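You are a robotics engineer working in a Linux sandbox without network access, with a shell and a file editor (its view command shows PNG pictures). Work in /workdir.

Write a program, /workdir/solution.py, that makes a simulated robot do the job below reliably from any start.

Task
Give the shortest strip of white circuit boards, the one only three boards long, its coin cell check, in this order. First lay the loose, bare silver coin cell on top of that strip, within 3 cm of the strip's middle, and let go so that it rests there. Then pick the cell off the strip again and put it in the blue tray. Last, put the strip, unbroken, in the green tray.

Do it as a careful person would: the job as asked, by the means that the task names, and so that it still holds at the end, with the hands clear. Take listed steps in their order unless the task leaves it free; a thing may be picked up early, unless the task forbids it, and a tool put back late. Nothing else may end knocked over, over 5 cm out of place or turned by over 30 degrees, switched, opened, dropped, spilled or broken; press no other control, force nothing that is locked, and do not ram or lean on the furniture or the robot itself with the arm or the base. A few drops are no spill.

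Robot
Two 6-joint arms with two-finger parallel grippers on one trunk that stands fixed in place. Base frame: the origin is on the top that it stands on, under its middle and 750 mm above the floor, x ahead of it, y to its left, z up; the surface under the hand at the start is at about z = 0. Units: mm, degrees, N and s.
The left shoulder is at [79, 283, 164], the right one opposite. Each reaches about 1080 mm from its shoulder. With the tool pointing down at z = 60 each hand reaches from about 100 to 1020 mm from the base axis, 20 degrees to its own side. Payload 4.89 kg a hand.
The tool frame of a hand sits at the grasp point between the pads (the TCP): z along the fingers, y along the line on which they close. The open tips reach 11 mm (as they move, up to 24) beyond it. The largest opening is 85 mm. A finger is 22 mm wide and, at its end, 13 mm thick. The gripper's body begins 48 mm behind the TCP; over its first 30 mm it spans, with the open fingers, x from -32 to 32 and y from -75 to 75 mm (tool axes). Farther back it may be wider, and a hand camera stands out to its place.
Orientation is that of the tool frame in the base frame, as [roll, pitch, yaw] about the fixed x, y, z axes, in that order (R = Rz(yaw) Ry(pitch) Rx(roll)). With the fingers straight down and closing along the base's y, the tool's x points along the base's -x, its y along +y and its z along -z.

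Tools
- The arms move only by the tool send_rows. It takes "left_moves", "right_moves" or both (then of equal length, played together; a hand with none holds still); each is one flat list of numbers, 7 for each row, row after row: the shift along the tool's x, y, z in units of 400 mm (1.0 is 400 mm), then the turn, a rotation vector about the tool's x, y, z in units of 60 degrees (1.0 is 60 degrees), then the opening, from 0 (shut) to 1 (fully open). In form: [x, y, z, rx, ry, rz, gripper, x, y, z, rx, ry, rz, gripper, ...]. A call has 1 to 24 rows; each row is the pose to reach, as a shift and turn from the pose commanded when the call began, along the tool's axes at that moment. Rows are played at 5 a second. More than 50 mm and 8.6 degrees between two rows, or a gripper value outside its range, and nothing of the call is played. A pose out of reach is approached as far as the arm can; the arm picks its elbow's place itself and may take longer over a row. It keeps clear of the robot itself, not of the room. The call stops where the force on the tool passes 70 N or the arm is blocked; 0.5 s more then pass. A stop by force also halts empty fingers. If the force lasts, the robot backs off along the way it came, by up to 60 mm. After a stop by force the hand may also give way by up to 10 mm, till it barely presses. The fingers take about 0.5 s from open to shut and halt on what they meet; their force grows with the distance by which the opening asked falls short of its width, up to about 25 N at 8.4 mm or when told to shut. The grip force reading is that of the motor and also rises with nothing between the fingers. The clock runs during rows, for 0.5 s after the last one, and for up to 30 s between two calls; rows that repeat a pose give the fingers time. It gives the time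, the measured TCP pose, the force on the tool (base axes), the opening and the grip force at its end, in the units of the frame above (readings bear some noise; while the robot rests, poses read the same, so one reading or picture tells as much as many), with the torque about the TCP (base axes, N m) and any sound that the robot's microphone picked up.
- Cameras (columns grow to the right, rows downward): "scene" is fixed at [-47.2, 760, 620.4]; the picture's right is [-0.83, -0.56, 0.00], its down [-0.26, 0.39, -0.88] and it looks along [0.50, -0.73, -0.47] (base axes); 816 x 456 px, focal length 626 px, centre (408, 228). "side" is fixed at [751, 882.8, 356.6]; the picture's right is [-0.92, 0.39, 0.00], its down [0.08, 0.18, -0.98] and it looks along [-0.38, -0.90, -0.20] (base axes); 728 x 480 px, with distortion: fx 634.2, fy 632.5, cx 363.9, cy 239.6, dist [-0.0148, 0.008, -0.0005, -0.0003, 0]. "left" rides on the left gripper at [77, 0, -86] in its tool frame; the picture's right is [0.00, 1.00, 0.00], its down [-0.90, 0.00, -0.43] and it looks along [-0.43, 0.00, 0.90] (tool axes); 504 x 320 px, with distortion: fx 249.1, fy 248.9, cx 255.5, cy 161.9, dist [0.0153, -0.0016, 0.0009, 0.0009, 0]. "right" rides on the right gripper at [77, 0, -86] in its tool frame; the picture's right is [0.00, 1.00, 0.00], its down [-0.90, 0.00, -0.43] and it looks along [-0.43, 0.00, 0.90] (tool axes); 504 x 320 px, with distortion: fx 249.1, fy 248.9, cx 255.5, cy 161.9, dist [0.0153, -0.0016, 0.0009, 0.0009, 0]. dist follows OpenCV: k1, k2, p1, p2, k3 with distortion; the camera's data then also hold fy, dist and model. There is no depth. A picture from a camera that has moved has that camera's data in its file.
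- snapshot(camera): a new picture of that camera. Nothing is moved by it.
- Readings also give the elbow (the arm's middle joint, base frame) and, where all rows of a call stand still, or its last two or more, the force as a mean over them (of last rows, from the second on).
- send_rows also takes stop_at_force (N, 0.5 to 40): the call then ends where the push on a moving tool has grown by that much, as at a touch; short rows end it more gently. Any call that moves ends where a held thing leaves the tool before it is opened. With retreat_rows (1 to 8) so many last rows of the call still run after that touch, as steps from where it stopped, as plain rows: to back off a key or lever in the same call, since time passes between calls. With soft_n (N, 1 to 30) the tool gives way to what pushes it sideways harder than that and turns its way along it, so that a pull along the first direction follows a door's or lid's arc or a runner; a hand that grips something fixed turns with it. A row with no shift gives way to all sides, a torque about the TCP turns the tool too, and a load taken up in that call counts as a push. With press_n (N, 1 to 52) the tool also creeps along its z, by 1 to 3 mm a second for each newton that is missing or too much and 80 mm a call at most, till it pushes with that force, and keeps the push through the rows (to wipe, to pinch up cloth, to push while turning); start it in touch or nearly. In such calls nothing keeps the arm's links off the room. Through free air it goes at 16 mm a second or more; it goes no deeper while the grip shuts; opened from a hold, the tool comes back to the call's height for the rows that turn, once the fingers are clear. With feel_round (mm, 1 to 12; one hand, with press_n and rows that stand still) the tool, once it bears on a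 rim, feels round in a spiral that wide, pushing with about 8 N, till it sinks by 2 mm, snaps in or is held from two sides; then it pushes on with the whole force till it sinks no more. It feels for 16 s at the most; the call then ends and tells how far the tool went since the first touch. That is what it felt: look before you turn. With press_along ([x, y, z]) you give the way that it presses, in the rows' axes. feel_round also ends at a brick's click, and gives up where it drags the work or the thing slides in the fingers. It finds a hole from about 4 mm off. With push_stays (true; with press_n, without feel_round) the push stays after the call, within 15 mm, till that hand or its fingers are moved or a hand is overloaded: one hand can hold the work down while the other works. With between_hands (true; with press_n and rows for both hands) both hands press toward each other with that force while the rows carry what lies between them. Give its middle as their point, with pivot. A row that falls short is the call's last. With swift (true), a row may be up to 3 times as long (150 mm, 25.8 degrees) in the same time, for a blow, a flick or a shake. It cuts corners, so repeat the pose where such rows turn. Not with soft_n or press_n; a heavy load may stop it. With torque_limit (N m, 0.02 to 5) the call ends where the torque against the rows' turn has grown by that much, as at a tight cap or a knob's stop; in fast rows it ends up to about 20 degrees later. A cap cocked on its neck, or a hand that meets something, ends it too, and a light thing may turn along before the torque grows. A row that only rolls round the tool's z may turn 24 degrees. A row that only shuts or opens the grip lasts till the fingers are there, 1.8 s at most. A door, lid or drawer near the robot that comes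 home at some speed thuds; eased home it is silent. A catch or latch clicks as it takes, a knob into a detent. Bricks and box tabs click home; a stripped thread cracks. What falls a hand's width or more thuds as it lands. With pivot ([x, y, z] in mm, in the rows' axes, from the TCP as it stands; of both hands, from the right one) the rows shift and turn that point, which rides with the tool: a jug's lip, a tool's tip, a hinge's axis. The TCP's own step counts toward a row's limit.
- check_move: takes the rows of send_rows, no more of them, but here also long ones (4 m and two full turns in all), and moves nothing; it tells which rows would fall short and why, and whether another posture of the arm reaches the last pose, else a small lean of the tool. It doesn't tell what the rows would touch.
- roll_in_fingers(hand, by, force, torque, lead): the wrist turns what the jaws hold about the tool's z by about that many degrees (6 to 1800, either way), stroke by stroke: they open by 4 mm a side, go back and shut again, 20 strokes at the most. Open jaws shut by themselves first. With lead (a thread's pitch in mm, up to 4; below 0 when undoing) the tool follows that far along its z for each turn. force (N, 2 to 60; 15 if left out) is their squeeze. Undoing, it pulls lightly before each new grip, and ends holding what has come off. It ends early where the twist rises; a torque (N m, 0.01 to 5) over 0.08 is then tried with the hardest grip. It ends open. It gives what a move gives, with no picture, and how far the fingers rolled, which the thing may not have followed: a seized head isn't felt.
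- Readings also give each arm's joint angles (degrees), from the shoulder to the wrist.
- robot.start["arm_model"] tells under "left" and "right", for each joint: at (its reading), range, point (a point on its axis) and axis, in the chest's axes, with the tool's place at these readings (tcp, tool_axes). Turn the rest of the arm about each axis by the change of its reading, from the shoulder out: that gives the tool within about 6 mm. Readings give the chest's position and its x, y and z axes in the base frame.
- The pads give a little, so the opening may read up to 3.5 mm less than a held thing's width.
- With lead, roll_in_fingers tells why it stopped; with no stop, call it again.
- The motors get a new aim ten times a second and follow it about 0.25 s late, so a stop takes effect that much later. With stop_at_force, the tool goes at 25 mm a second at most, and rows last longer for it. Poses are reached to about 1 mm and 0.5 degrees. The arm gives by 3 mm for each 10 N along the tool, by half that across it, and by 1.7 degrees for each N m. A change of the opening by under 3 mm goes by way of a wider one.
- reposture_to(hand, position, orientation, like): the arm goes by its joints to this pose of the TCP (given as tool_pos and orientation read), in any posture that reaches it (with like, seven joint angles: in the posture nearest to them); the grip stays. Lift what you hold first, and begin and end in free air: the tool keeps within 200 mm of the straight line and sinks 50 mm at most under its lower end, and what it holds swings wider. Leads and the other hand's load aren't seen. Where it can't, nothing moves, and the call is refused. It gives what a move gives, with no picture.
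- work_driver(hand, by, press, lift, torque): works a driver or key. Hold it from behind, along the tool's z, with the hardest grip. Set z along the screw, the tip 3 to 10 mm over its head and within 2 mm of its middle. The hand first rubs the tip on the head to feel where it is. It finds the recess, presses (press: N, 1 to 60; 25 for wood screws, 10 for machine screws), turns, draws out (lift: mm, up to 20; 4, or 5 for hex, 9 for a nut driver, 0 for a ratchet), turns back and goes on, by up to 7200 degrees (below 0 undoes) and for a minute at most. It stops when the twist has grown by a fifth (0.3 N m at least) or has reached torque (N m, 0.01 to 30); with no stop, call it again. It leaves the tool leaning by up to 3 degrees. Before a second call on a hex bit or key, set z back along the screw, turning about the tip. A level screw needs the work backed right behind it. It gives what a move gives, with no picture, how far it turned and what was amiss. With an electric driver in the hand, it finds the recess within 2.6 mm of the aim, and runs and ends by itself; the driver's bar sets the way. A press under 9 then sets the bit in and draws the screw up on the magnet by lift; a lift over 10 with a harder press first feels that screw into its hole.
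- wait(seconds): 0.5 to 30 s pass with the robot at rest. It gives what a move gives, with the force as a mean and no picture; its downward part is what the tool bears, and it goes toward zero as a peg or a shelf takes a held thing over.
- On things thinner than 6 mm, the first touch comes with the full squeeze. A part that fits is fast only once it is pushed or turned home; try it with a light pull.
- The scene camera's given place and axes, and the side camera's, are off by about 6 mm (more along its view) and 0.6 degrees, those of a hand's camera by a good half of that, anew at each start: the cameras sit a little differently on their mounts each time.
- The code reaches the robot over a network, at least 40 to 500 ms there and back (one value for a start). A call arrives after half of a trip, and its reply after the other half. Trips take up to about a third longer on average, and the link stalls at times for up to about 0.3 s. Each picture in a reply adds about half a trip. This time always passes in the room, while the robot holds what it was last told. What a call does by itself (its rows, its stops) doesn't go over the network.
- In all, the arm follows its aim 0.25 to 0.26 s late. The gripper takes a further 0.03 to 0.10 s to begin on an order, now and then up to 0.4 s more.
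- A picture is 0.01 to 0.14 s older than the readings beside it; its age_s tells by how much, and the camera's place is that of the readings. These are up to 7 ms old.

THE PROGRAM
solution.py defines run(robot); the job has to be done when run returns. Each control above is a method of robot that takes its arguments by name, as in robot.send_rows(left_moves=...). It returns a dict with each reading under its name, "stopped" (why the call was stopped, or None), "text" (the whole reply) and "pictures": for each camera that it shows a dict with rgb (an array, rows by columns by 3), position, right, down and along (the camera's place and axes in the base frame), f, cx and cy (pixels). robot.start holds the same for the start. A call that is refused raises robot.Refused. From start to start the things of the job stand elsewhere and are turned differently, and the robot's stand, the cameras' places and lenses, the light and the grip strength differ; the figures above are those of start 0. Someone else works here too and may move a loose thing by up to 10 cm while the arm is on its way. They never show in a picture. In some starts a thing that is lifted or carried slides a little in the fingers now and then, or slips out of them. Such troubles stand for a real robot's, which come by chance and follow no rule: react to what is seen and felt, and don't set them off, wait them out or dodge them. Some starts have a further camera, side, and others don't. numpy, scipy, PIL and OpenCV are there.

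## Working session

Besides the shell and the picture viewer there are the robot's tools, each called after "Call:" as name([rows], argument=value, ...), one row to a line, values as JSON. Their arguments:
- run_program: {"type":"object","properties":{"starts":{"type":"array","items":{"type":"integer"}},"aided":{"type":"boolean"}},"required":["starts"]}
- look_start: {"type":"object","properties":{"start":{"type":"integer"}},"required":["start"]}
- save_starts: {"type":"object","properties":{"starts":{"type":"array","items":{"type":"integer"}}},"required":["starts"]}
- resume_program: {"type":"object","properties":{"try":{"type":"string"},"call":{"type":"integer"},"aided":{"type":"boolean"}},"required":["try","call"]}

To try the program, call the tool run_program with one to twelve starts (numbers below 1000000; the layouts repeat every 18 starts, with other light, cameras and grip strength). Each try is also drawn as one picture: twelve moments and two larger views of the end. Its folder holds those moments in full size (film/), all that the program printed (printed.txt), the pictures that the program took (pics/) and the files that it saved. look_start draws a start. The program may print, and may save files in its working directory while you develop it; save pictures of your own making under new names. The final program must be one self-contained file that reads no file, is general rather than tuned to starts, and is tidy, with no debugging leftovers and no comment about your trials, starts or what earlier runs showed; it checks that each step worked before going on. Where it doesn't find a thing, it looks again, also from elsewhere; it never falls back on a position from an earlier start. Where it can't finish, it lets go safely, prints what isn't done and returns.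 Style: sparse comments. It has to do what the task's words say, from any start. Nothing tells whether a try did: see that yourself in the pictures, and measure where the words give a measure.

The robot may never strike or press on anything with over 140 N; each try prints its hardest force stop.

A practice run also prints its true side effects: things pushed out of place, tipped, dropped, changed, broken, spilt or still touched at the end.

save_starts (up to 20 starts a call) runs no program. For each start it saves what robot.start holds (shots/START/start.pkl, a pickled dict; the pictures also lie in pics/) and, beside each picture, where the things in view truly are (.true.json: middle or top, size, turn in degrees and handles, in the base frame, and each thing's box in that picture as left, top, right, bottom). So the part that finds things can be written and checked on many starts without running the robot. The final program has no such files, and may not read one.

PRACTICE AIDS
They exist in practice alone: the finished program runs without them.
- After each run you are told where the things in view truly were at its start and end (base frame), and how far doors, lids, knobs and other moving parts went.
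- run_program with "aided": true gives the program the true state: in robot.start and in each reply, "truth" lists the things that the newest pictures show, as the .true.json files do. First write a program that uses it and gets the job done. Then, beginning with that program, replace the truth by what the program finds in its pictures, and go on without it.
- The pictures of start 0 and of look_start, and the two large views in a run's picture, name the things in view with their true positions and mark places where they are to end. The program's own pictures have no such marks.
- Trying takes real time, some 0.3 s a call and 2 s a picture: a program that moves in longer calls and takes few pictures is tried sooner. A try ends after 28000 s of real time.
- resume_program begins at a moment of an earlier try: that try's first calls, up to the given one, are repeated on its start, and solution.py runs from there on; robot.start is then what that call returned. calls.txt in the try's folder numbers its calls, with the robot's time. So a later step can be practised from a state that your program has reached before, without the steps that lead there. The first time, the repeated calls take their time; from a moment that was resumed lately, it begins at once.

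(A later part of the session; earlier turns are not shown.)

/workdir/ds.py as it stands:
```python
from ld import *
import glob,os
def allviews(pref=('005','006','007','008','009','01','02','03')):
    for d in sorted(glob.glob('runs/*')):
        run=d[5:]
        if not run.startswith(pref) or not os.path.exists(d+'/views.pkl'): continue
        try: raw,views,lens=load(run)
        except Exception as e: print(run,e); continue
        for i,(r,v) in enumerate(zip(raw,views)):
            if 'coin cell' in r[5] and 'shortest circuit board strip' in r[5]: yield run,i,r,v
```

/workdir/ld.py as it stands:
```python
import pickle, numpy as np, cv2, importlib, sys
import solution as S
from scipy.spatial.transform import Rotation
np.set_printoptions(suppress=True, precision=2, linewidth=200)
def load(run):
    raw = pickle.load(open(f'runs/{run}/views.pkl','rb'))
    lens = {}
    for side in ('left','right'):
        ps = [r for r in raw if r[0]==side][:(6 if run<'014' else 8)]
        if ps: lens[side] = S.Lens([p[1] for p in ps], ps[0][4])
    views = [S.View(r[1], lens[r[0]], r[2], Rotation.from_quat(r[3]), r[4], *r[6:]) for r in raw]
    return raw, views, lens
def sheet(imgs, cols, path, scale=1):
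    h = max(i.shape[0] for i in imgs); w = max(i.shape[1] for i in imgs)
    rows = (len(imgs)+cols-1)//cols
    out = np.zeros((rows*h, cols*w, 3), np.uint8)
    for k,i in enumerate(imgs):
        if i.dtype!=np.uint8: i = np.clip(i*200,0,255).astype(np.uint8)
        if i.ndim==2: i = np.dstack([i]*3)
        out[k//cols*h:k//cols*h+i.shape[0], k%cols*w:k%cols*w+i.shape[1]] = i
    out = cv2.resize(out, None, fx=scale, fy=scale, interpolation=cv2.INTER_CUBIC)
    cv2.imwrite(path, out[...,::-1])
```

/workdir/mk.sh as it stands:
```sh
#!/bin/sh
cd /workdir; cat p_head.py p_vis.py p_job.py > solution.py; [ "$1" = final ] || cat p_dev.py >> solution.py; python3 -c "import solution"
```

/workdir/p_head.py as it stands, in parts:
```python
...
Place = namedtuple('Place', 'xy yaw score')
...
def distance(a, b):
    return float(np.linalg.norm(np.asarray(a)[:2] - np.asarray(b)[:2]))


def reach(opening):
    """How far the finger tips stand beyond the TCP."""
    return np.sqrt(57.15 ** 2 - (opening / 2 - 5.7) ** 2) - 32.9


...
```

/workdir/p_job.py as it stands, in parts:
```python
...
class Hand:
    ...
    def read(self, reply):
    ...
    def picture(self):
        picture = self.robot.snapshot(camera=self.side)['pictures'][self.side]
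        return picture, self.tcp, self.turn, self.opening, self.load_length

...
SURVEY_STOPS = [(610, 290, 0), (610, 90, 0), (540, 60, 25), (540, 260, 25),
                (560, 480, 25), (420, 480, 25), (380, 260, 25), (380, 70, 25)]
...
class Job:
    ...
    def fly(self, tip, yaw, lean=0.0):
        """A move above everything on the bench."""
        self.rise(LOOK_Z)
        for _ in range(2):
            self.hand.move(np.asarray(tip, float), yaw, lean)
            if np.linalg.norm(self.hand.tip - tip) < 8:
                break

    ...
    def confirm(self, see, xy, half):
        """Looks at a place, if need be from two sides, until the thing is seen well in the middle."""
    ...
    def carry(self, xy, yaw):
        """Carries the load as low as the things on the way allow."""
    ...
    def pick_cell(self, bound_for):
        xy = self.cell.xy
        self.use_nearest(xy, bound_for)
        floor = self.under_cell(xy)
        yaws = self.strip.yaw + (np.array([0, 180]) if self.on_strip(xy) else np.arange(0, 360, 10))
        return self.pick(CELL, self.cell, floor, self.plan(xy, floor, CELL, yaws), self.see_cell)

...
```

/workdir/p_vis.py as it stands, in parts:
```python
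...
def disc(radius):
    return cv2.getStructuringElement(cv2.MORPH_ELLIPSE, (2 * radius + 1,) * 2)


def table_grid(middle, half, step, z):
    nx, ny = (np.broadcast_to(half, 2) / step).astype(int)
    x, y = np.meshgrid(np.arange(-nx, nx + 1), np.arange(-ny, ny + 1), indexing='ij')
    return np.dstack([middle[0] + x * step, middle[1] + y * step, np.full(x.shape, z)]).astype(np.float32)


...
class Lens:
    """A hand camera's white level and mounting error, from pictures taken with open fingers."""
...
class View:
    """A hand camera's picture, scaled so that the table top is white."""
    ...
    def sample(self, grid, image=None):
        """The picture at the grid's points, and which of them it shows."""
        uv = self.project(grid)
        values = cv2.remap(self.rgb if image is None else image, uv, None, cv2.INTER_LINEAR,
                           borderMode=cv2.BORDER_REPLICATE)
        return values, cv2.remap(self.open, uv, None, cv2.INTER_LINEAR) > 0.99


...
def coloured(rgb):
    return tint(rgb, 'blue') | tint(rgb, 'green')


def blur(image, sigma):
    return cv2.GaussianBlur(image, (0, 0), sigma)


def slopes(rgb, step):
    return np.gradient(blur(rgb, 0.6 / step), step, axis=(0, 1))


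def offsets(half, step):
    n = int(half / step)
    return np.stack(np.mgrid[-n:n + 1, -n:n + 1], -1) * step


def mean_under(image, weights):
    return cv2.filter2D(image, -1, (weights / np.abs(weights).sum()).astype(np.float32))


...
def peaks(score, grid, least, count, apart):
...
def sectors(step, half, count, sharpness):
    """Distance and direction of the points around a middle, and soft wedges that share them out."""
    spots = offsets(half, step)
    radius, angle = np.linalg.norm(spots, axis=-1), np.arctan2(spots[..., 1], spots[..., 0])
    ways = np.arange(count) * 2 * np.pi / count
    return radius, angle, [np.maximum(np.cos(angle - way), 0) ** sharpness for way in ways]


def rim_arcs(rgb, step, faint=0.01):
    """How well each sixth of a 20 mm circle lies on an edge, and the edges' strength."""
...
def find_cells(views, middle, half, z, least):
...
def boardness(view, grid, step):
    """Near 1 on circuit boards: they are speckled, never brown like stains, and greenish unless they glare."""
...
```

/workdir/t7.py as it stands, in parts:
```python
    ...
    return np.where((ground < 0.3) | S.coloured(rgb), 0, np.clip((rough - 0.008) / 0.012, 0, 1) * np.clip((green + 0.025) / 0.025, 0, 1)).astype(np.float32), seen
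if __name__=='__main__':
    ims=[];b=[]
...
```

View /workdir/v/a.png

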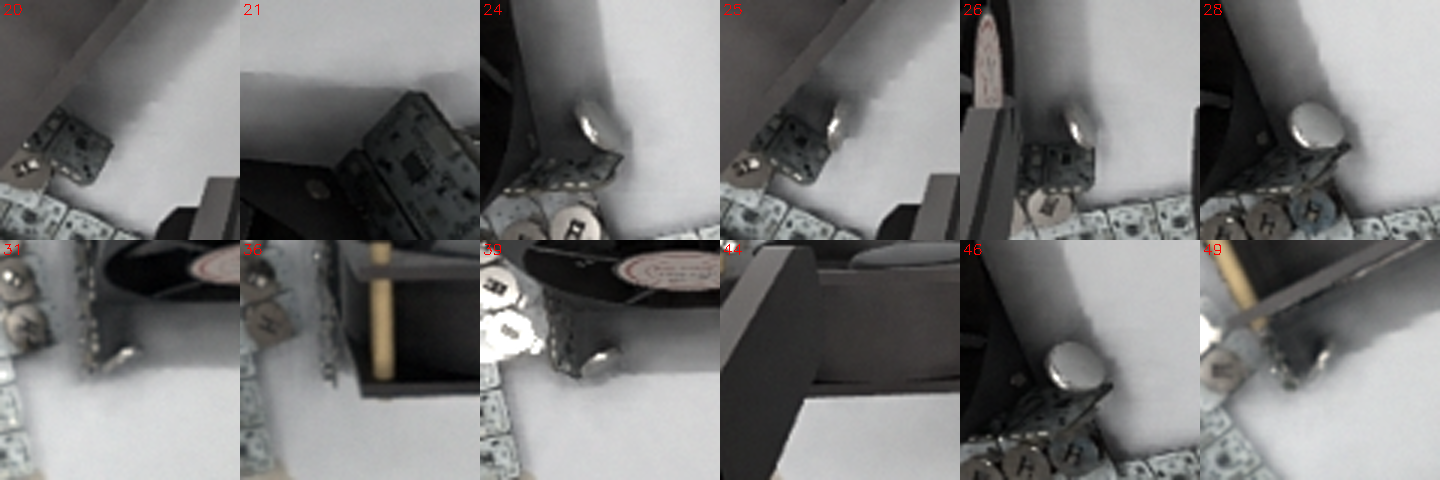

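```bash
cd /workdir && cat > hold.py <<'E'
import sys,re,glob,numpy as np
sys.path.insert(0,'/workdir'); import solution as S
for d in sys.argv[1:]:
  for f in sorted(glob.glob(f'runs/{d}*/trace.txt'),key=lambda f:int(re.search(r'start(\d+)',f)[1])):
    L=open(f).read().split('\n'); out=[]; cur=None; T={}; seq=None; G=''
    ev=[]
    for l in L:
        m=re.match(r' *([\d.]+) (#\d+) +(.*)',l)
        if not m: continue
        t=m[3]
        if t.startswith('pick ('): G=re.search(r'G\(.*?\)',t)[0]; name=t[6:10]; ev.append(('pick',name,G))
        elif t.startswith('>'):
            p=np.array(eval(re.search(r'\[.*?\]',t)[0])); w=float(re.search(r' w ([\d.]+)',t)[1]); ev.append(['mv',p,w,'left the' in t,dict(T),float(m[1])])
        elif t.startswith('TRUTH'):
            k='cell' if 'coin' in t else 'stri'; mm=re.search(r'(\[.*?\]) (\S+) (\S+)',t); T[k]=(np.array(eval(mm[1])),mm[3])
            if ev and ev[-1][0]=='mv': ev[-1][4]=dict(T)
    for e in ev:
        if e[0]=='pick': name=e[1]; lean=float(e[2].split(',')[1]); seq=[name[0]+e[2][1:]]; out.append(seq); t0=None
        elif seq and ((name=='cell' and e[2]<24) or (name=='stri' and 28<e[2]<40 and len(seq)>0 and (len(seq)>1 or e[1][2]<40))) and not seq[-1].endswith('|'):
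            t0=t0 or e[5]
            c,tilt=e[4][name]; dz=c[2]-(e[1][2]-S.reach(e[2])*np.cos(np.radians(lean)))
            seq.append('LEFT@%.0fs,z%.0f,w%.1f|'%(e[5]-t0,e[1][2]-24,e[2]) if e[3] else '%.0f'%dz+('' if tilt in('0','180') else '/'+tilt))
        elif seq and len(seq)>1 and not seq[-1].endswith('|'): seq[-1]+='|'
    print(f.split('/')[1][:12],'  '.join(' '.join(s) for s in out))
E
python3 hold.py 012 013 014
```

```text
012_start0 c(0,0,0) 2 2 1 1 1 1/1 1 1 2|  c(-170,0,0) 2 2 2 2 2 2 2|  s(-80,0,0) 3 3 2 3 3 2 3|
012_start1 c(-140,-18,8) -2/6 LEFT@2s,z10,w11.9|  c(-170,-18,8) -1 -2 -2 -2 -2 -1 -2|  c(10,0,0) 2 1 2 2 2 1 2 1 1 LEFT@18s,z56,w10.8|  s(-80,0,0) 3 3 3 3/179 3 3 3/179|
012_start3 c(-170,0,-8) 2 1 2 1 2 1 2|  c(10,0,0) 2 1 1 1 2 1 2|  s(-80,0,0) 3 3 3 2 3 3 3|
012_start7 c(30,0,0) 2 2 2 2 2 2 2 2|  c(10,0,0) 2 2 2 2 1 1/1 2|  s(-80,0,0) 3 3 3 4 3 3 3|
012_start8 c(10,0,0) 2 1 2 2 2 2 2|  c(10,0,0) 2 2 2 2/1 2 2 2/1|  s(-80,0,0) 3/179 3 3/179 3 2/179 3 3|
012_start9 c(120,0,0) 2 2 2 2 2 2 2|  c(10,0,0) 2 2 2 2 2 1 2|  s(-80,0,0) 2 2 3 2 2 3 2|
013_start10 c(110,0,0) 2 1 2 1 1 1 1|  c(10,0,0) 2 2 1 2 1/1 1 2|  s(-80,0,0) 3 3 3 3 3 3 3|
013_start11 c(-30,0,0) 2 2 1 1 1 2 2|  c(10,0,0) 2 1 1 2/1 1 2 2|  s(-80,0,0) 3 3 3 3 3 3 3|
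013_start12 c(10,0,0) 2 2 2 1 1 1 2|  c(-170,0,0) 2 2 2 2 2 2 2|  s(-80,0,0) 3 3 3 3 3 3 3|
013_start13 c(120,0,-8) 2 2 1 1 2 1 2|  c(10,0,0) 2 2 2 2 1 1 2|  s(-80,0,0) 3 3 3 3/179 3 3/179 3|
013_start14 c(90,-18,8) -2 -2 -2 -2 LEFT@11s,z84,w12.8|  c(-90,18,-8)  c(80,-18,8)  c(70,0,-8) 2 2 2 2 1 2 1 2|  c(10,0,0) 2 1 LEFT@3s,z55,w12.4|  c(10,0,0) 2 1 1 2 1/179 2 2|  s(-80,0,0) 3 3 3 3 3 3 2|
013_start15 c(70,0,0)  c(-100,0,0) 2 1 1 1 1 1 2|  c(10,0,0) 2 2 2 2 2 2 2|  s(-80,0,0) 3 3 3 2 3 3 3|
013_start16 c(-140,0,0) 2 2 2 2 2 1 2|  c(10,0,0) 2 2 1 LEFT@6s,z76,w12.1|  c(30,0,0) 2 2 2 2 2 1 2|  s(-80,0,0) 3 3 3 3 3 2 3|
013_start17 c(-50,0,0) 2 1 1 2 1 1 2|  c(10,0,0) 2 2 1 1/1 2/1 1 2|  s(-80,0,0) 2 2 3/179 3 3/179 2 2|
014_start18 c(-10,0,0) 2 2 2 2 2 2 2 1 2|  c(-170,0,0) 2 2 1 2 2 2 2|  s(-80,0,0) 3 3 3 2 3 2 2|
014_start19 c(-130,-18,8) LEFT@0s,z5,w14.5|  c(-170,-18,8) -1 -2 LEFT@3s,z82,w16.9|
014_start20 c(-170,0,0) 2 1 2 2 2 1 2|  c(10,0,0) 2 1 2 2 2 2 2|  s(-80,0,0) 2/179 2 3/179 2 2/179 2 2|
014_start21 c(-170,0,-8) 2 1 1 1 2 1 2|  c(10,0,0) 2 2 2 2 2 1 2|  s(-80,0,0) 3 2 3 3 3 3 3|
014_start22 c(70,0,-4) 2 1 1 1 2 1 2|  c(10,0,0) 2 1 2 1 2 2 2|  s(-80,0,0) 3 3 3 3/179 3/179 3/179 3|
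014_start23 c(70,0,0) 2 2 2 2 2 1 2|  c(10,0,0) 2 1 2 1 1/1 1 2|  s(-80,0,0) 3 3 3 3 3/179 3 3|
014_start24 c(-160,0,-4) 2 2 2 1 1 2 2|  c(10,0,0) 2 2 2 1/1 1 1 2|  s(-80,0,0) 3 2 3 3/179 3 3 2|
014_start25 c(-150,0,-4) 2 1 2 1 1 1 2|  c(10,0,0) 2 2 1 2 1 1 2|  s(-80,0,0) 3 3 3 3 3 2 2|
014_start26 c(-10,0,0) 2 1 2 2 2/1 2/1 2|  c(10,0,0) 2 2 1 LEFT@4s,z56,w13.0|  c(-40,0,4) 2 2 1/179 2 1 2 2/179|  s(-80,0,0) 3 3 3 3 3 2 3|
014_start27 c(120,0,-4) 2 2 2 LEFT@7s,z55,w12.5|  c(-40,0,0) 2 2 1 1 1 1 2|  c(10,0,0) 2 2 2 2 2 1 2|  s(-80,0,0) 3 3 3 3 2 2 2|
014_start28 c(100,0,0) 2 2 1 2/1 2 2 2|  c(10,0,0) 2 2 1 2 1 2 2|  s(-80,0,0) 3 3/179 3 3 3 3 3/179|
014_start32 c(110,0,0) 2 2 1 2 2 2 2|  c(10,0,0) 2 2 1 2 1 2 2|  s(-80,0,0) 3 3 3 3/179 3 2 3|
```

```bash
cd /workdir && cat p_head.py p_vis.py p_job.py > solution.py && cat >> solution.py <<'E'

def run(robot):
    job = Job(robot)
    tr = {t['name']: t for t in robot.start['truth']}
    job.hand.lens = None
    shots = []
    for x, y, lean in SURVEY_STOPS[:4]:
        job.fly([x, y, 220], 0.0, lean); shots.append(job.hand.picture())
    job.hand.lens = Lens([s[0] for s in shots], job.hand.opening)
    job.strip = Place(np.array(tr['shortest circuit board strip']['centre'][:2]), 9.0, 1.0)
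    job.cell = Place(np.array(tr['coin cell']['centre'][:2]), 0.0, 1.0)
    a = job.strip.xy + (20, 90); b = job.strip.xy + (10, -40)
    log = []
    n = 0
    for k in range(4):
        job.cell = job.confirm(job.see_cell, job.cell.xy, 110)
        if not job.cell: break
        if not job.pick_cell(a): continue
        m = 0
        while n < 40:
            n += 1; m += 1
            if not job.carry(*((a, 60.0) if n % 2 else (b, 0.0))): break
        log.append(m)
        if n >= 40: break
    print('carries per grip', log, 'still held', bool(job.load))
E
```

```text
(no output)
```

Call:
run_program(starts=[23,28,26,27], aided=true)

```text
start 23: the program ran to its end; ended at 138 s after 60 calls; force stops 0; side effects: cell is still touched; picture: runs/015_start23/film.png
truly, at the start (base frame, mm): coin cell middle [594.0, 148.0, 2.0], turned -103.0 degrees; shortest circuit board strip middle [560.0, 87.0, 3.0], turned 9.0 degrees; parts tray middle [695.0, -120.0, 18.0], turned 90.0 degrees; parts tray middle [675.0, 50.0, 18.0], turned 90.0 degrees; camera rig middle [614.0, 327.0, 22.0], turned 90.0 degrees; small circuit board middle [493.0, 221.0, 3.0], turned -155.0 degrees; camera lead middle [545.0, 296.0, 3.0]; fume fan middle [413.0, 115.0, 60.0], turned 92.0 degrees; fan rotor middle [412.0, 115.0, 60.0], turned to 0.0 degrees (shut 0.0, open 360.0); bundled lead middle [481.0, 294.0, 11.0], turned 90.0 degrees; strip of 13 circuit boards middle [416.0, -218.0, 27.0], turned 74.0 degrees; strip of 14 circuit boards middle [423.0, -151.0, 17.0], turned -82.0 degrees; strip of 14 circuit boards middle [429.0, -210.0, 16.0], turned -91.0 degrees; camera lead middle [514.0, 353.0, 11.0]; strip of 13 circuit boards middle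 [437.0, -246.0, 15.0], turned -94.0 degrees; strip of 15 circuit boards middle [442.0, -171.0, 4.0], turned -87.0 degrees
truly, at the end (base frame, mm): coin cell middle [573.0, 44.0, 66.0], turned -102.0 degrees; shortest circuit board strip middle [560.0, 87.0, 3.0], turned 9.0 degrees; parts tray middle [695.0, -120.0, 18.0], turned 90.0 degrees; parts tray middle [675.0, 50.0, 18.0], turned 90.0 degrees; fume fan middle [413.0, 115.0, 60.0], turned 92.0 degrees; fan rotor middle [412.0, 115.0, 60.0], turned to 0.0 degrees (shut 0.0, open 360.0); strip of 6 circuit boards middle [402.0, 50.0, 17.0], turned -86.0 degrees; camera lead plug middle [739.0, 120.0, 3.0], turned 90.0 degrees; strip of 12 circuit boards middle [390.0, -11.0, 3.0], turned -77.0 degrees; strip of 8 circuit boards middle [395.0, -32.0, 7.0], turned -77.0 degrees; strip of 14 circuit boards middle [435.0, -91.0, 3.0], turned 100.0 degrees; small circuit board middle [493.0, 221.0, 3.0], turned -155.0 degrees; strip of 10 circuit boards middle [399.0, -59.0, 9.0], turned -78.0 degrees; strip of 11 circuit boards middle [399.0, -67.0, 16.0], turned 120.0 degrees; strip of 9 circuit boards middle [364.0, 4.0, 8.0], turned 107.0 degrees; strip of 14 circuit boards middle [433.0, -127.0, 3.0], turned -82.0 degrees
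truly, parts that move: fan rotor turns from 0 (shut) to 360 (open) degrees: 0 at the start, 0 to 0 on the way, 0 at the end; record button slides from 0 (shut) to 2 (open) mm: -0 at the start, -0 to -0 on the way, -0 at the end
carries per grip [40] still held True

start 28: the program ran to its end; ended at 163 s after 60 calls; force stops 0; side effects: cell is still touched; picture: runs/015_start28/film.png
truly, at the start (base frame, mm): coin cell middle [653.0, 132.0, 2.0], turned 143.0 degrees; shortest circuit board strip middle [560.0, -13.0, 3.0], turned 9.0 degrees; parts tray middle [695.0, -220.0, 18.0], turned 90.0 degrees; parts tray middle [675.0, -50.0, 18.0], turned 90.0 degrees; camera rig middle [614.0, 227.0, 22.0], turned 90.0 degrees; record button middle [435.0, 284.0, 42.0], slid to -0.0 (shut 0.0, open 2.0); strip of 14 circuit boards middle [423.0, -251.0, 17.0], turned -82.0 degrees; camera lead middle [516.0, 265.0, 12.0]; camera lead middle [514.0, 254.0, 11.0]; strip of 15 circuit boards middle [431.0, -248.0, 9.0], turned -87.0 degrees; camera lead middle [545.0, 197.0, 3.0]; strip of 14 circuit boards middle [433.0, -227.0, 3.0], turned -82.0 degrees; strip of 14 circuit boards middle [435.0, -191.0, 3.0], turned 100.0 degrees; strip of 11 circuit boards middle [399.0, -167.0, 16.0], turned 120.0 degrees; strip of 15 circuit boards middle [442.0, -271.0, 4.0], turned -87.0 degrees; bundled lead middle [481.0, 194.0, 11.0], turned 90.0 degrees
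truly, at the end (base frame, mm): coin cell middle [574.0, -53.0, 67.0], turned -136.0 degrees; shortest circuit board strip middle [560.0, -13.0, 3.0], turned 9.0 degrees; parts tray middle [695.0, -220.0, 18.0], turned 90.0 degrees; parts tray middle [675.0, -50.0, 18.0], turned 90.0 degrees; fume fan middle [413.0, 16.0, 60.0], turned 92.0 degrees; fan rotor middle [412.0, 16.0, 60.0], turned to 0.0 degrees (shut 0.0, open 360.0); strip of 6 circuit boards middle [402.0, -49.0, 17.0], turned -86.0 degrees; camera lead plug middle [739.0, 21.0, 3.0], turned 90.0 degrees; strip of 12 circuit boards middle [390.0, -111.0, 3.0], turned -77.0 degrees; strip of 8 circuit boards middle [395.0, -132.0, 7.0], turned -77.0 degrees; small circuit board middle [493.0, 121.0, 3.0], turned -155.0 degrees; strip of 14 circuit boards middle [435.0, -191.0, 3.0], turned 100.0 degrees; strip of 10 circuit boards middle [399.0, -158.0, 9.0], turned -78.0 degrees; strip of 11 circuit boards middle [399.0, -167.0, 16.0], turned 120.0 degrees; strip of 9 circuit boards middle [364.0, -96.0, 8.0], turned 107.0 degrees; strip of 14 circuit boards middle [433.0, -227.0, 3.0], turned -82.0 degrees
truly, parts that move: record button slides from 0 (shut) to 2 (open) mm: -0 at the start, -0 to -0 on the way, -0 at the end; fan rotor turns from 0 (shut) to 360 (open) degrees: 0 at the start, 0 to 0 on the way, 0 at the end
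carries per grip [40] still held True

start 26: the program ran to its end; ended at 93 s after 52 calls; force stops 0; side effects: none; picture: runs/015_start26/film.png
truly, at the start (base frame, mm): coin cell middle [574.0, 187.0, 2.0], turned -26.0 degrees; shortest circuit board strip middle [510.0, 87.0, 3.0], turned 9.0 degrees; parts tray middle [645.0, -120.0, 18.0], turned 90.0 degrees; parts tray middle [625.0, 50.0, 18.0], turned 90.0 degrees; camera rig middle [564.0, 327.0, 22.0], turned 90.0 degrees; camera lead middle [495.0, 296.0, 3.0]; camera lead middle [466.0, 365.0, 12.0]; camera lead middle [464.0, 353.0, 11.0]; camera lead middle [473.0, 369.0, 3.0]; record button middle [385.0, 383.0, 42.0], slid to -0.0 (shut 0.0, open 2.0); bundled lead middle [431.0, 294.0, 11.0], turned 90.0 degrees; strip of 12 circuit boards middle [505.0, 462.0, 3.0], turned -123.0 degrees; strip of 10 circuit boards middle [487.0, 474.0, 9.0], turned -125.0 degrees; camera lead middle [680.0, 220.0, 3.0]; recorder box middle [389.0, 382.0, 21.0], turned 70.0 degrees; small circuit board middle [443.0, 221.0, 3.0], turned -155.0 degrees
truly, at the end (base frame, mm): coin cell middle [542.0, 130.0, 2.0], turned -103.0 degrees; shortest circuit board strip middle [508.0, 88.0, 3.0], turned 12.0 degrees; parts tray middle [645.0, -120.0, 18.0], turned 90.0 degrees; parts tray middle [625.0, 50.0, 18.0], turned 90.0 degrees; fume fan middle [363.0, 115.0, 60.0], turned 92.0 degrees; fan rotor middle [362.0, 115.0, 60.0], turned to 0.0 degrees (shut 0.0, open 360.0); small circuit board middle [443.0, 221.0, 3.0], turned -155.0 degrees; camera lead plug middle [689.0, 120.0, 3.0], turned 90.0 degrees; strip of 6 circuit boards middle [352.0, 50.0, 17.0], turned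 -86.0 degrees; camera lead middle [680.0, 220.0, 3.0]; camera rig middle [564.0, 327.0, 22.0], turned 90.0 degrees; bundled lead middle [431.0, 294.0, 11.0], turned 90.0 degrees; strip of 12 circuit boards middle [340.0, -11.0, 3.0], turned -77.0 degrees; strip of 8 circuit boards middle [345.0, -32.0, 7.0], turned -77.0 degrees; strip of 9 circuit boards middle [314.0, 4.0, 8.0], turned 107.0 degrees; strip of 10 circuit boards middle [349.0, -59.0, 9.0], turned -78.0 degrees
truly, parts that move: record button slides from 0 (shut) to 2 (open) mm: -0 at the start, -0 to -0 on the way, -0 at the end; fan rotor turns from 0 (shut) to 360 (open) degrees: 0 at the start, 0 to 0 on the way, 0 at the end; clipper lever turns from 0 (shut) to 35 (open) degrees: -0 at the start, -0 to -0 on the way, -0 at the end; nail clipper turns from -100 (shut) to 100 (open) degrees: 0 at the start, 0 to 0 on the way, 0 at the end
The cell slipped out of the fingers.
The cell slipped out of the fingers.
carries per grip [3, 3] still held False

start 27: the program ran to its end; ended at 204 s after 95 calls; force stops 0; side effects: none; picture: runs/015_start27/film.png
truly, at the start (base frame, mm): coin cell middle [610.0, 204.0, 2.0], turned 124.0 degrees; shortest circuit board strip middle [560.0, 87.0, 3.0], turned 9.0 degrees; parts tray middle [695.0, -120.0, 18.0], turned 90.0 degrees; parts tray middle [675.0, 50.0, 18.0], turned 90.0 degrees; camera rig middle [614.0, 327.0, 22.0], turned 90.0 degrees; camera lead middle [545.0, 296.0, 3.0]; camera lead middle [516.0, 365.0, 12.0]; camera lead middle [514.0, 353.0, 11.0]; camera lead middle [523.0, 369.0, 3.0]; record button middle [435.0, 383.0, 42.0], slid to -0.0 (shut 0.0, open 2.0); bundled lead middle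 [481.0, 294.0, 11.0], turned 90.0 degrees; strip of 13 circuit boards middle [416.0, -218.0, 27.0], turned 74.0 degrees; strip of 14 circuit boards middle [429.0, -210.0, 16.0], turned -91.0 degrees; recorder box middle [439.0, 382.0, 21.0], turned 70.0 degrees; strip of 14 circuit boards middle [423.0, -151.0, 17.0], turned -82.0 degrees; strip of 13 circuit boards middle [437.0, -246.0, 15.0], turned -94.0 degrees
truly, at the end (base frame, mm): coin cell middle [583.0, 183.0, 2.0], turned 81.0 degrees; shortest circuit board strip middle [560.0, 89.0, 3.0], turned 9.0 degrees; parts tray middle [695.0, -120.0, 18.0], turned 90.0 degrees; parts tray middle [675.0, 50.0, 18.0], turned 90.0 degrees; small circuit board middle [493.0, 221.0, 3.0], turned -155.0 degrees; camera rig middle [614.0, 327.0, 22.0], turned 90.0 degrees; camera lead middle [545.0, 296.0, 3.0]; fume fan middle [413.0, 115.0, 60.0], turned 92.0 degrees; fan rotor middle [412.0, 115.0, 60.0], turned to 0.0 degrees (shut 0.0, open 360.0); bundled lead middle [481.0, 294.0, 11.0], turned 90.0 degrees; camera lead middle [730.0, 220.0, 3.0]; camera lead plug middle [739.0, 120.0, 3.0], turned 90.0 degrees; camera lead middle [514.0, 353.0, 11.0]; camera lead middle [516.0, 365.0, 12.0]; camera lead middle [523.0, 369.0, 3.0]; strip of 6 circuit boards middle [402.0, 50.0, 17.0], turned -86.0 degrees
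truly, parts that move: record button slides from 0 (shut) to 2 (open) mm: -0 at the start, -0 to -0 on the way, -0 at the end; fan rotor turns from 0 (shut) to 360 (open) degrees: 0 at the start, 0 to 0 on the way, 0 at the end
The cell slipped out of the fingers.
The cell slipped out of the fingers.
The cell slipped out of the fingers.
The cell slipped out of the fingers.
carries per grip [4, 8, 4, 5] still held False
```

```bash
cd /workdir && ./mk.sh; tail -22 runs/015_start26/calls.txt | cut -c1-200; ls runs/015_start26/pics | tail -12 | tr '\n' ' '; for s in 18 20 21 22 23 24 25 26 27 28 32; do echo -n "$s: "; grep -oE ' w (1[89]|20)\.[0-9]' runs/014_start$s/trace.txt | sort | uniq -c | sort -rn | head -2 | tr '\n' ' '; echo; done
```

```text
31 52.7 s send_rows
32 52.9 s snapshot
33 57.5 s send_rows
34 58.8 s send_rows
35 63.6 s send_rows
36 65.8 s send_rows
37 66.0 s snapshot
38 68.3 s send_rows
39 70.4 s send_rows
40 73.1 s send_rows
41 74.5 s send_rows
42 75.8 s send_rows
43 77.0 s send_rows
44 79.7 s send_rows
45 81.2 s send_rows
46 83.1 s send_rows
47 84.7 s send_rows
48 86.3 s send_rows
49 88.4 s send_rows
50 88.5 s snapshot
51 92.9 s send_rows
52 93.1 s snapshot
035_left.json 035_left.png 038_left.json 038_left.png 040_left.json 040_left.png 047_left.json 047_left.png 064_left.json 064_left.png 067_left.json 067_left.png 18:       9  w 19.5       7  w 19.8 
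20:       7  w 19.7       7  w 19.5 
21:      14  w 20.0 
22:       7  w 20.3       7  w 20.2 
23:       7  w 20.1       7  w 19.9 
24:       7  w 19.6       7  w 19.4 
25:      14  w 19.7 
26:       7  w 20.0       5  w 20.2 
27:      10  w 20.2       4  w 19.6 
28:       7  w 19.8       7  w 19.7 
32:       7  w 19.8       7  w 19.7 
```

View /workdir/runs/015_start26/film.png

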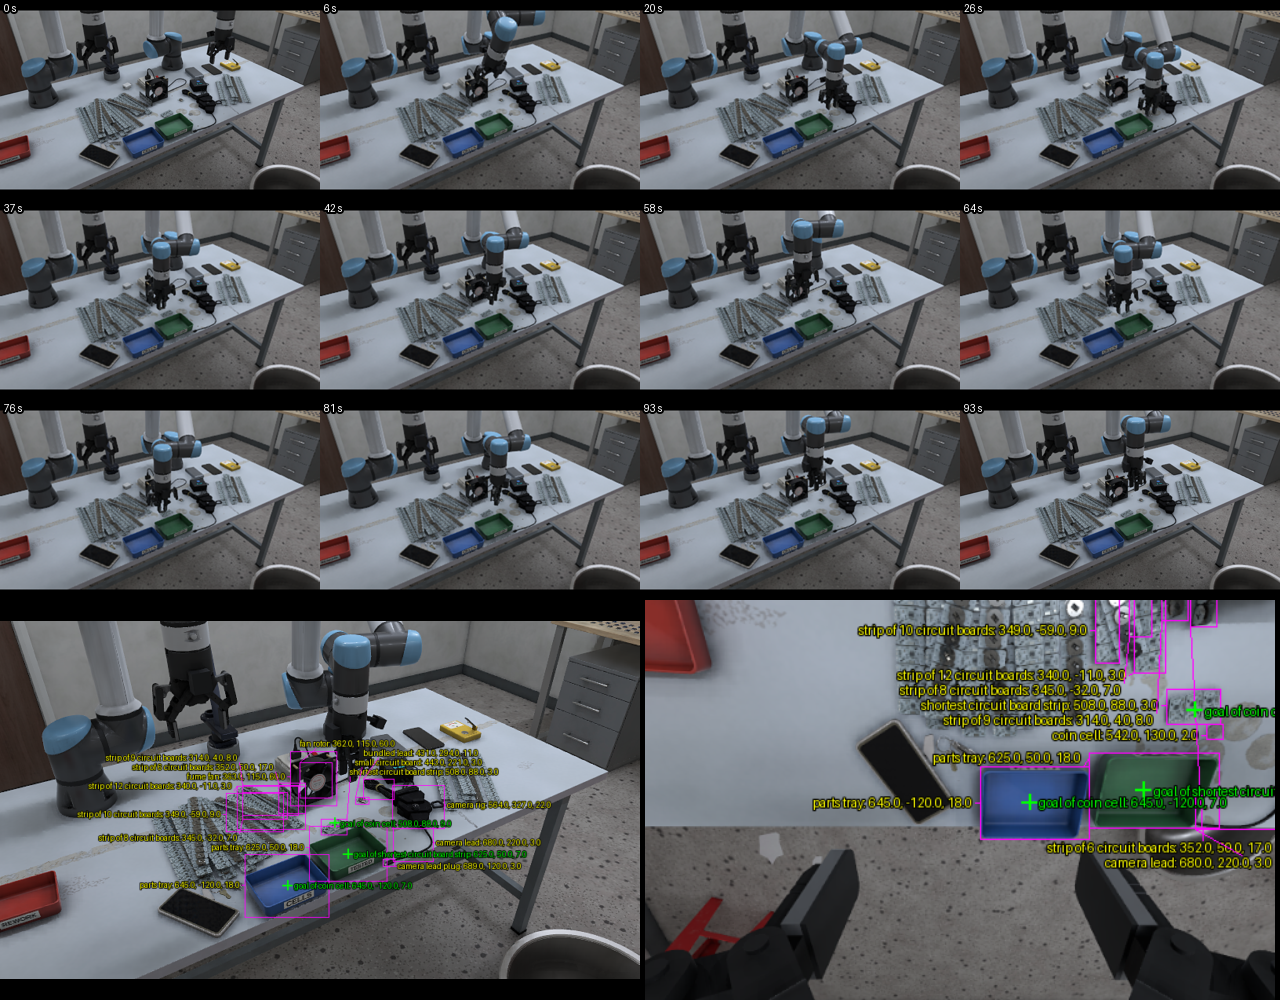

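```bash
cd /workdir && cat > /tmp/a.py <<'E'
import sys,json,glob; sys.path.insert(0,'/workdir')
from ld import *
def pic(p):
    d=json.load(open(p[:-4]+'.json')); d['rgb']=cv2.imread(p)[...,::-1]; d['position']=np.array(d['position']); return d
fs=sorted(glob.glob('runs/015_start26/pics/*left.png')); print([f[-12:-9] for f in fs])
P=[pic(f) for f in fs]; lens=S.Lens(P[1:5],85.3); print(lens.shift,lens.white)
ims=[]
for p in P[-2:]:
    v=S.View(p,lens,np.zeros(3)+(0,0,5000),Rotation.identity(),33); v.open[:]=1
    print(S.find_cells([v],np.array([535,120.]),110,3.2,0.0))
    ims.append(v.rgb)
sheet(ims,2,'v/a.png',1.4)
E
python3 /tmp/a.py
```

```text
['000', '002', '004', '007', '009', '011', '018', '035', '038', '040', '047', '064', '067']
[-1.33  3.71  0.42] [141. 150. 160.]
[Place(xy=array([542.5, 130. ]), yaw=0.0, score=0.2392590343952179), Place(xy=array([495., 150.]), yaw=0.0, score=0.07262741029262543), Place(xy=array([628.75, 213.75]), yaw=0.0, score=0.0710333064198494), Place(xy=array([468.75,  53.75]), yaw=0.0, score=0.0650838315486908), Place(xy=array([496.25, 178.75]), yaw=0.0, score=0.06254665553569794)]
[Place(xy=array([612.5, 160. ]), yaw=0.0, score=0.21657513082027435), Place(xy=array([542.5, 130. ]), yaw=0.0, score=0.15368524193763733), Place(xy=array([608.75, 176.25]), yaw=0.0, score=0.06621021032333374), Place(xy=array([518.75, 198.75]), yaw=0.0, score=0.06535843759775162), Place(xy=array([607.5, 205. ]), yaw=0.0, score=0.06280539184808731)]
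```

View /workdir/v/a.png

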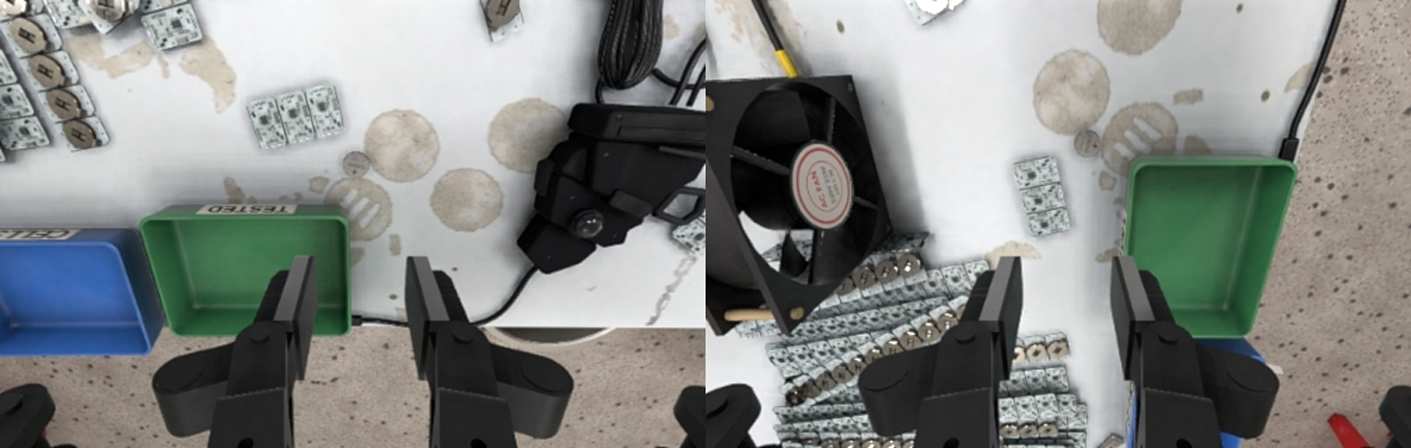

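```bash
cd /workdir && cat > t19.py <<'E'
# crops (41x41 at 1.25 mm) of real candidates, real cells and pasted cells
from ds import *
rng=np.random.default_rng(0); step=1.25; out=[]; H=20
rad=np.linalg.norm(S.offsets(25,step),axis=-1); alpha=np.clip((11.3-rad)/1.3,0,1)[...,None].astype(np.float32)
bank=[]
for run,i,r,v in allviews(('008','012','013','014')):
    if r[2][2]<140: continue
    n=16 if run>'014' else 12
    look=r[2][2]<200
    if not look and (i>=n or rng.random()>.5 or run<'012'): continue
    c=np.array(r[5]['coin cell'][0]); st=np.array(r[5]['shortest circuit board strip'][0])
    mid=v.position[:2]+v.axes[2][:2]/-v.axes[2][2]*v.position[2]*0.6
    g=S.table_grid(mid,190 if look else 240,step,3.2); rgb,seen=v.sample(g)
    arcs,_=S.rim_arcs(rgb,step); ok=S.mean_under(np.float32(seen),rad<12)>.99; ok[:H+1]=ok[-H-1:]=0; ok[:,:H+1]=ok[:,-H-1:]=0
    base=np.where(ok,(arcs.min(0)+arcs.mean(0))/2,-1); d=np.linalg.norm(g[...,:2]-c[:2],axis=-1)
    crop=lambda at:rgb[at[0]-H:at[0]+H+1,at[1]-H:at[1]+H+1].copy()
    for xy,s,at in S.peaks(np.where(d>14,base,-1),g,0.28,30,8): out.append((0,look,run,i,xy,crop(at).astype(np.float16)))
    if c[2]<8 and (d<6).any() and base[d<6].min()>-1 and S.distance(c,st)>25:
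        at=np.unravel_index(np.where(d<5,base,-2).argmax(),d.shape); out.append((1,look,run,i,c[:2],crop(at).astype(np.float16)))
        if look and c[2]<3 and S.distance(c,r[2])<70: bank.append((run,crop(at)))
    mine=[b for b in bank if b[0]==run]
    if look and mine and st[2]<5:
        busy=(S.boardness(v,g,step)[0]>.75)|(rgb.mean(2)<.4)|S.coloured(rgb)|(d<11)
        busy=cv2.morphologyEx(np.uint8(busy),cv2.MORPH_OPEN,S.disc(1))
        free=ok&(cv2.dilate(busy,S.disc(9))==0)&(np.linalg.norm(g[...,:2]-st[:2],axis=-1)<190)&(g[...,0]<st[0]+180)&(np.linalg.norm(g[...,:2]-r[2][:2],axis=-1)<100)
        idx=np.argwhere(free)
        for at in idx[rng.integers(len(idx),size=8)] if len(idx) else []:
            b=mine[rng.integers(len(mine))][1]; bg=crop(at); k=np.median(bg[rad>14])/np.median(b[rad>14])
            out.append((2,look,run,i,g[tuple(at)][:2],(bg*(1-alpha)+b*alpha*min(max(k,.85),1.15)).astype(np.float16)))
pickle.dump(out,open('/tmp/crops.pkl','wb')); print(np.bincount([o[0] for o in out]))
E
time python3 t19.py
```

```text
[8423  221 2200]
real	3m26.545s
user	3m17.796s
sys	0m2.059s
```

```bash
cd /workdir && cat > t20.py <<'E'
from ld import *
import os
C=pickle.load(open('/tmp/crops.pkl','rb')); st=1.25
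rad,ang,W6=S.sectors(st,25,6,2); _,_,W8=S.sectors(st,25,8,4)
nz=lambda w:w/w.sum()
R6=[nz(np.exp(-.5*((rad-10)/.7)**2)*w) for w in W6]; A8=[nz(w*(rad>13.5)*(rad<19)) for w in W8]
class V:
    def __init__(s,rgb): s.rgb=rgb
    def sample(s,g): return s.rgb,None
def arcs(rgb,f,R=R6):
    gx,gy=S.slopes(rgb,st); e=(gx*gx+gy*gy).mean(2); a=((gx*gx-gy*gy).mean(2)*np.cos(2*ang)+(2*gx*gy).mean(2)*np.sin(2*ang))/(e+f*f)
    return np.array([(a*r).sum() for r in R]),e,a
def feats(rgb):
    A,e,al=arcs(rgb,.01); Hp,_,_=arcs(rgb-S.blur(rgb,1.5/st),.02); grey=rgb.mean(2); lv=grey[rad<7.5].mean(); col=S.coloured(rgb)
    opp=lambda t:(lambda s:np.minimum(s[:4],s[4:]).max())(np.array([(t*w).sum() for w in A8]))
    rx,ry=S.slopes(rgb[...,0].copy(),st); er=rx*rx+ry*ry; b=S.boardness(V(rgb),None,st)[0]
    g=S.blur(grey,.5); bh=(cv2.morphologyEx(g,cv2.MORPH_CLOSE,S.disc(2))-g)/(g+.05); m=rgb[rad<7.5].mean(0)
    ring=(rad>13.5)&(rad<19)
    return dict(amin=A.min(),amean=A.mean(),hpmin=Hp.min(),hpmean=Hp.mean(),opp=opp(e/(e+.025**2)),oppr=opp(er/(er+.04**2)),opp6=opp(er/(er+.07**2)),busy=(er/(er+.04**2))[ring].mean(),
      oppb=opp(b),b2=b[ring].mean(),dk=((grey<.33)&~col)[(rad>9)&(rad<14)].mean(),slot=max(np.sqrt(e)[rad<5].mean()/(lv+.05)-.04,0),bh=max(bh[rad<5].mean()-.04,0),hue=col[rad<7.5].mean(),low=max(.3-lv,0),
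      brown=max((m[0]-m[2])/lv-.09,0),inner=np.sqrt(e)[rad<7.5].mean()/(lv+.05),out=al[(rad>13)&(rad<17)].mean(),inn=al[(rad>4)&(rad<7.5)].mean())
F=[feats(c[-1].astype(np.float32)) for c in C]
pickle.dump({k:np.array([f[k] for f in F]) for k in F[0]},open('/tmp/F.pkl','wb'))
E
time python3 t20.py; cat > t21.py <<'E'
from ld import *
from scipy.optimize import minimize
C=pickle.load(open('/tmp/crops.pkl','rb')); F=pickle.load(open('/tmp/F.pkl','rb')); F['rim']=(F['amin']+F['amean'])/2; globals().update(F)
lab=np.array([c[0] for c in C]); look=np.array([c[1] for c in C])
def rep(name,s,show=False):
    n=np.flatnonzero(look&(lab==0)); n=n[np.argsort(-s[n])]; ns=np.flatnonzero(~look&(lab==0)); ns=ns[np.argsort(-s[ns])]
    p=np.flatnonzero(look&(lab==1)); p=p[np.argsort(s[p])]; q=np.flatnonzero(lab==2); q=q[np.argsort(s[q])]; ps=np.sort(s[~look&(lab==1)])
    print(name,'\n   neg',s[n[[0,2,8,32]]],'real',s[p[[0,2,4,8,16]]],'paste',np.percentile(s[q],[1,3,10,20,50]),'| miss@neg2 %.3f %.3f'%((s[q]<s[n[2]]).mean(),(s[p]<s[n[2]]).mean()),'| surv neg',s[ns[[0,4,16]]],'pos',ps[[0,4,16]])
    if show: sheet([C[k][-1].astype(np.float32) for k in list(n[:48])+list(ns[:24])+list(p[:24])+list(q[:240:10])],24,'v/a.png',1.55)
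def fit(names,show=False):
    X=np.c_[[F[n] for n in names.split()]].T; y=np.where(lab>0,1,-1); w=np.choose(lab,[np.where(look,1,.3),1,.25])*(hue<.3)
    f=lambda t:(w*np.logaddexp(0,-y*(X@t[:-1]+t[-1]))).sum()+.2*(t[:-1]**2*X.std(0)**2).sum()
    t=minimize(f,np.zeros(X.shape[1]+1)).x; k=t[0]; rep(' '.join('%s %.2f'%(n,v/k) for n,v in zip(names.split(),t))+' thr %.2f loss %.0f'%(-t[-1]/k,f(t)),X@t[:-1]/k-2*hue,show)
if __name__=='__main__':
    rep('cur',rim+hpmean/2-1.2*opp-3*slot-3*low-.6*dk-2*hue)
    fit('rim hpmean opp oppr opp6 busy oppb b2 dk slot bh low brown inner out inn')
    fit('rim hpmean oppr dk slot'); fit('rim hpmean opp6 dk slot'); fit('rim hpmean oppb dk slot');fit('rim hpmean busy dk slot'); fit('rim hpmean oppr oppb dk slot'); fit('rim hpmean oppr oppb dk slot brown out inn');fit('rim hpmean busy b2 dk bh brown',True)
E
python3 t21.py
```

```text
cur 
   neg [0.31 0.31 0.27 0.15] real [0.17 0.18 0.23 0.27 0.36] paste [0.21 0.35 0.57 0.76 1.04] | miss@neg2 0.022 0.056 | surv neg [0.37 0.33 0.25] pos [0.02 0.31 0.48]
rim 1.00 hpmean 1.31 opp -0.17 oppr -0.54 opp6 -0.95 busy -0.01 oppb -0.22 b2 -0.40 dk -0.19 slot -3.25 bh -1.63 low -1.89 brown -2.36 inner 1.82 out 0.33 inn -0.23 thr 0.57 loss 48 
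   neg [0.48 0.47 0.43 0.35] real [0.49 0.53 0.69 0.81 0.95] paste [0.64 0.81 1.11 1.28 1.62] | miss@neg2 0.003 0.000 | surv neg [0.72 0.58 0.43] pos [0.25 0.68 0.96]
rim 1.00 hpmean 0.98 oppr -1.78 dk -0.29 slot -3.27 thr 0.44 loss 78 
   neg [0.42 0.39 0.37 0.28] real [0.34 0.37 0.41 0.47 0.59] paste [0.46 0.62 0.83 1.08 1.39] | miss@neg2 0.005 0.023 | surv neg [0.63 0.5  0.36] pos [0.16 0.44 0.7 ]
rim 1.00 hpmean 1.07 opp6 -2.97 dk -0.36 slot -3.55 thr 0.52 loss 79 
   neg [0.49 0.46 0.42 0.35] real [0.39 0.46 0.51 0.56 0.7 ] paste [0.55 0.7  0.89 1.19 1.48] | miss@neg2 0.005 0.017 | surv neg [0.72 0.55 0.43] pos [0.2  0.54 0.78]
rim 1.00 hpmean 0.71 oppb -1.09 dk -0.48 slot -2.20 thr 0.57 loss 100 
   neg [0.58 0.52 0.47 0.4 ] real [0.42 0.51 0.53 0.64 0.74] paste [0.52 0.64 0.81 1.02 1.26] | miss@neg2 0.011 0.017 | surv neg [0.96 0.68 0.59] pos [0.23 0.56 0.8 ]
rim 1.00 hpmean 0.99 busy -1.72 dk -0.16 slot -3.08 thr 0.45 loss 94 
   neg [0.56 0.4  0.35 0.31] real [0.29 0.39 0.42 0.5  0.61] paste [0.42 0.58 0.8  1.05 1.33] | miss@neg2 0.009 0.023 | surv neg [0.64 0.46 0.35] pos [-0.    0.42  0.69]
rim 1.00 hpmean 1.08 oppr -1.18 oppb -0.62 dk -0.26 slot -2.78 thr 0.48 loss 65 
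   neg [0.42 0.41 0.38 0.29] real [0.4  0.45 0.51 0.59 0.69] paste [0.51 0.68 0.9  1.14 1.44] | miss@neg2 0.004 0.011 | surv neg [0.81 0.52 0.38] pos [0.21 0.53 0.79]
rim 1.00 hpmean 1.21 oppr -1.24 oppb -0.53 dk -0.24 slot -3.21 brown -2.49 out 0.31 inn -0.30 thr 0.52 loss 56 
   neg [0.44 0.42 0.39 0.32] real [0.43 0.47 0.65 0.72 0.84] paste [0.58 0.71 0.96 1.19 1.51] | miss@neg2 0.003 0.000 | surv neg [0.67 0.5  0.39] pos [0.17 0.61 0.91]
rim 1.00 hpmean 0.80 busy -0.78 b2 -0.62 dk -0.27 bh -2.18 brown -2.79 thr 0.47 loss 77 
   neg [0.52 0.4  0.37 0.34] real [0.39 0.41 0.5  0.59 0.68] paste [0.45 0.6  0.83 1.   1.23] | miss@neg2 0.005 0.011 | surv neg [0.66 0.52 0.39] pos [0.1  0.49 0.7 ]
real	0m44.019s
user	0m42.183s
sys	0m0.488s
```

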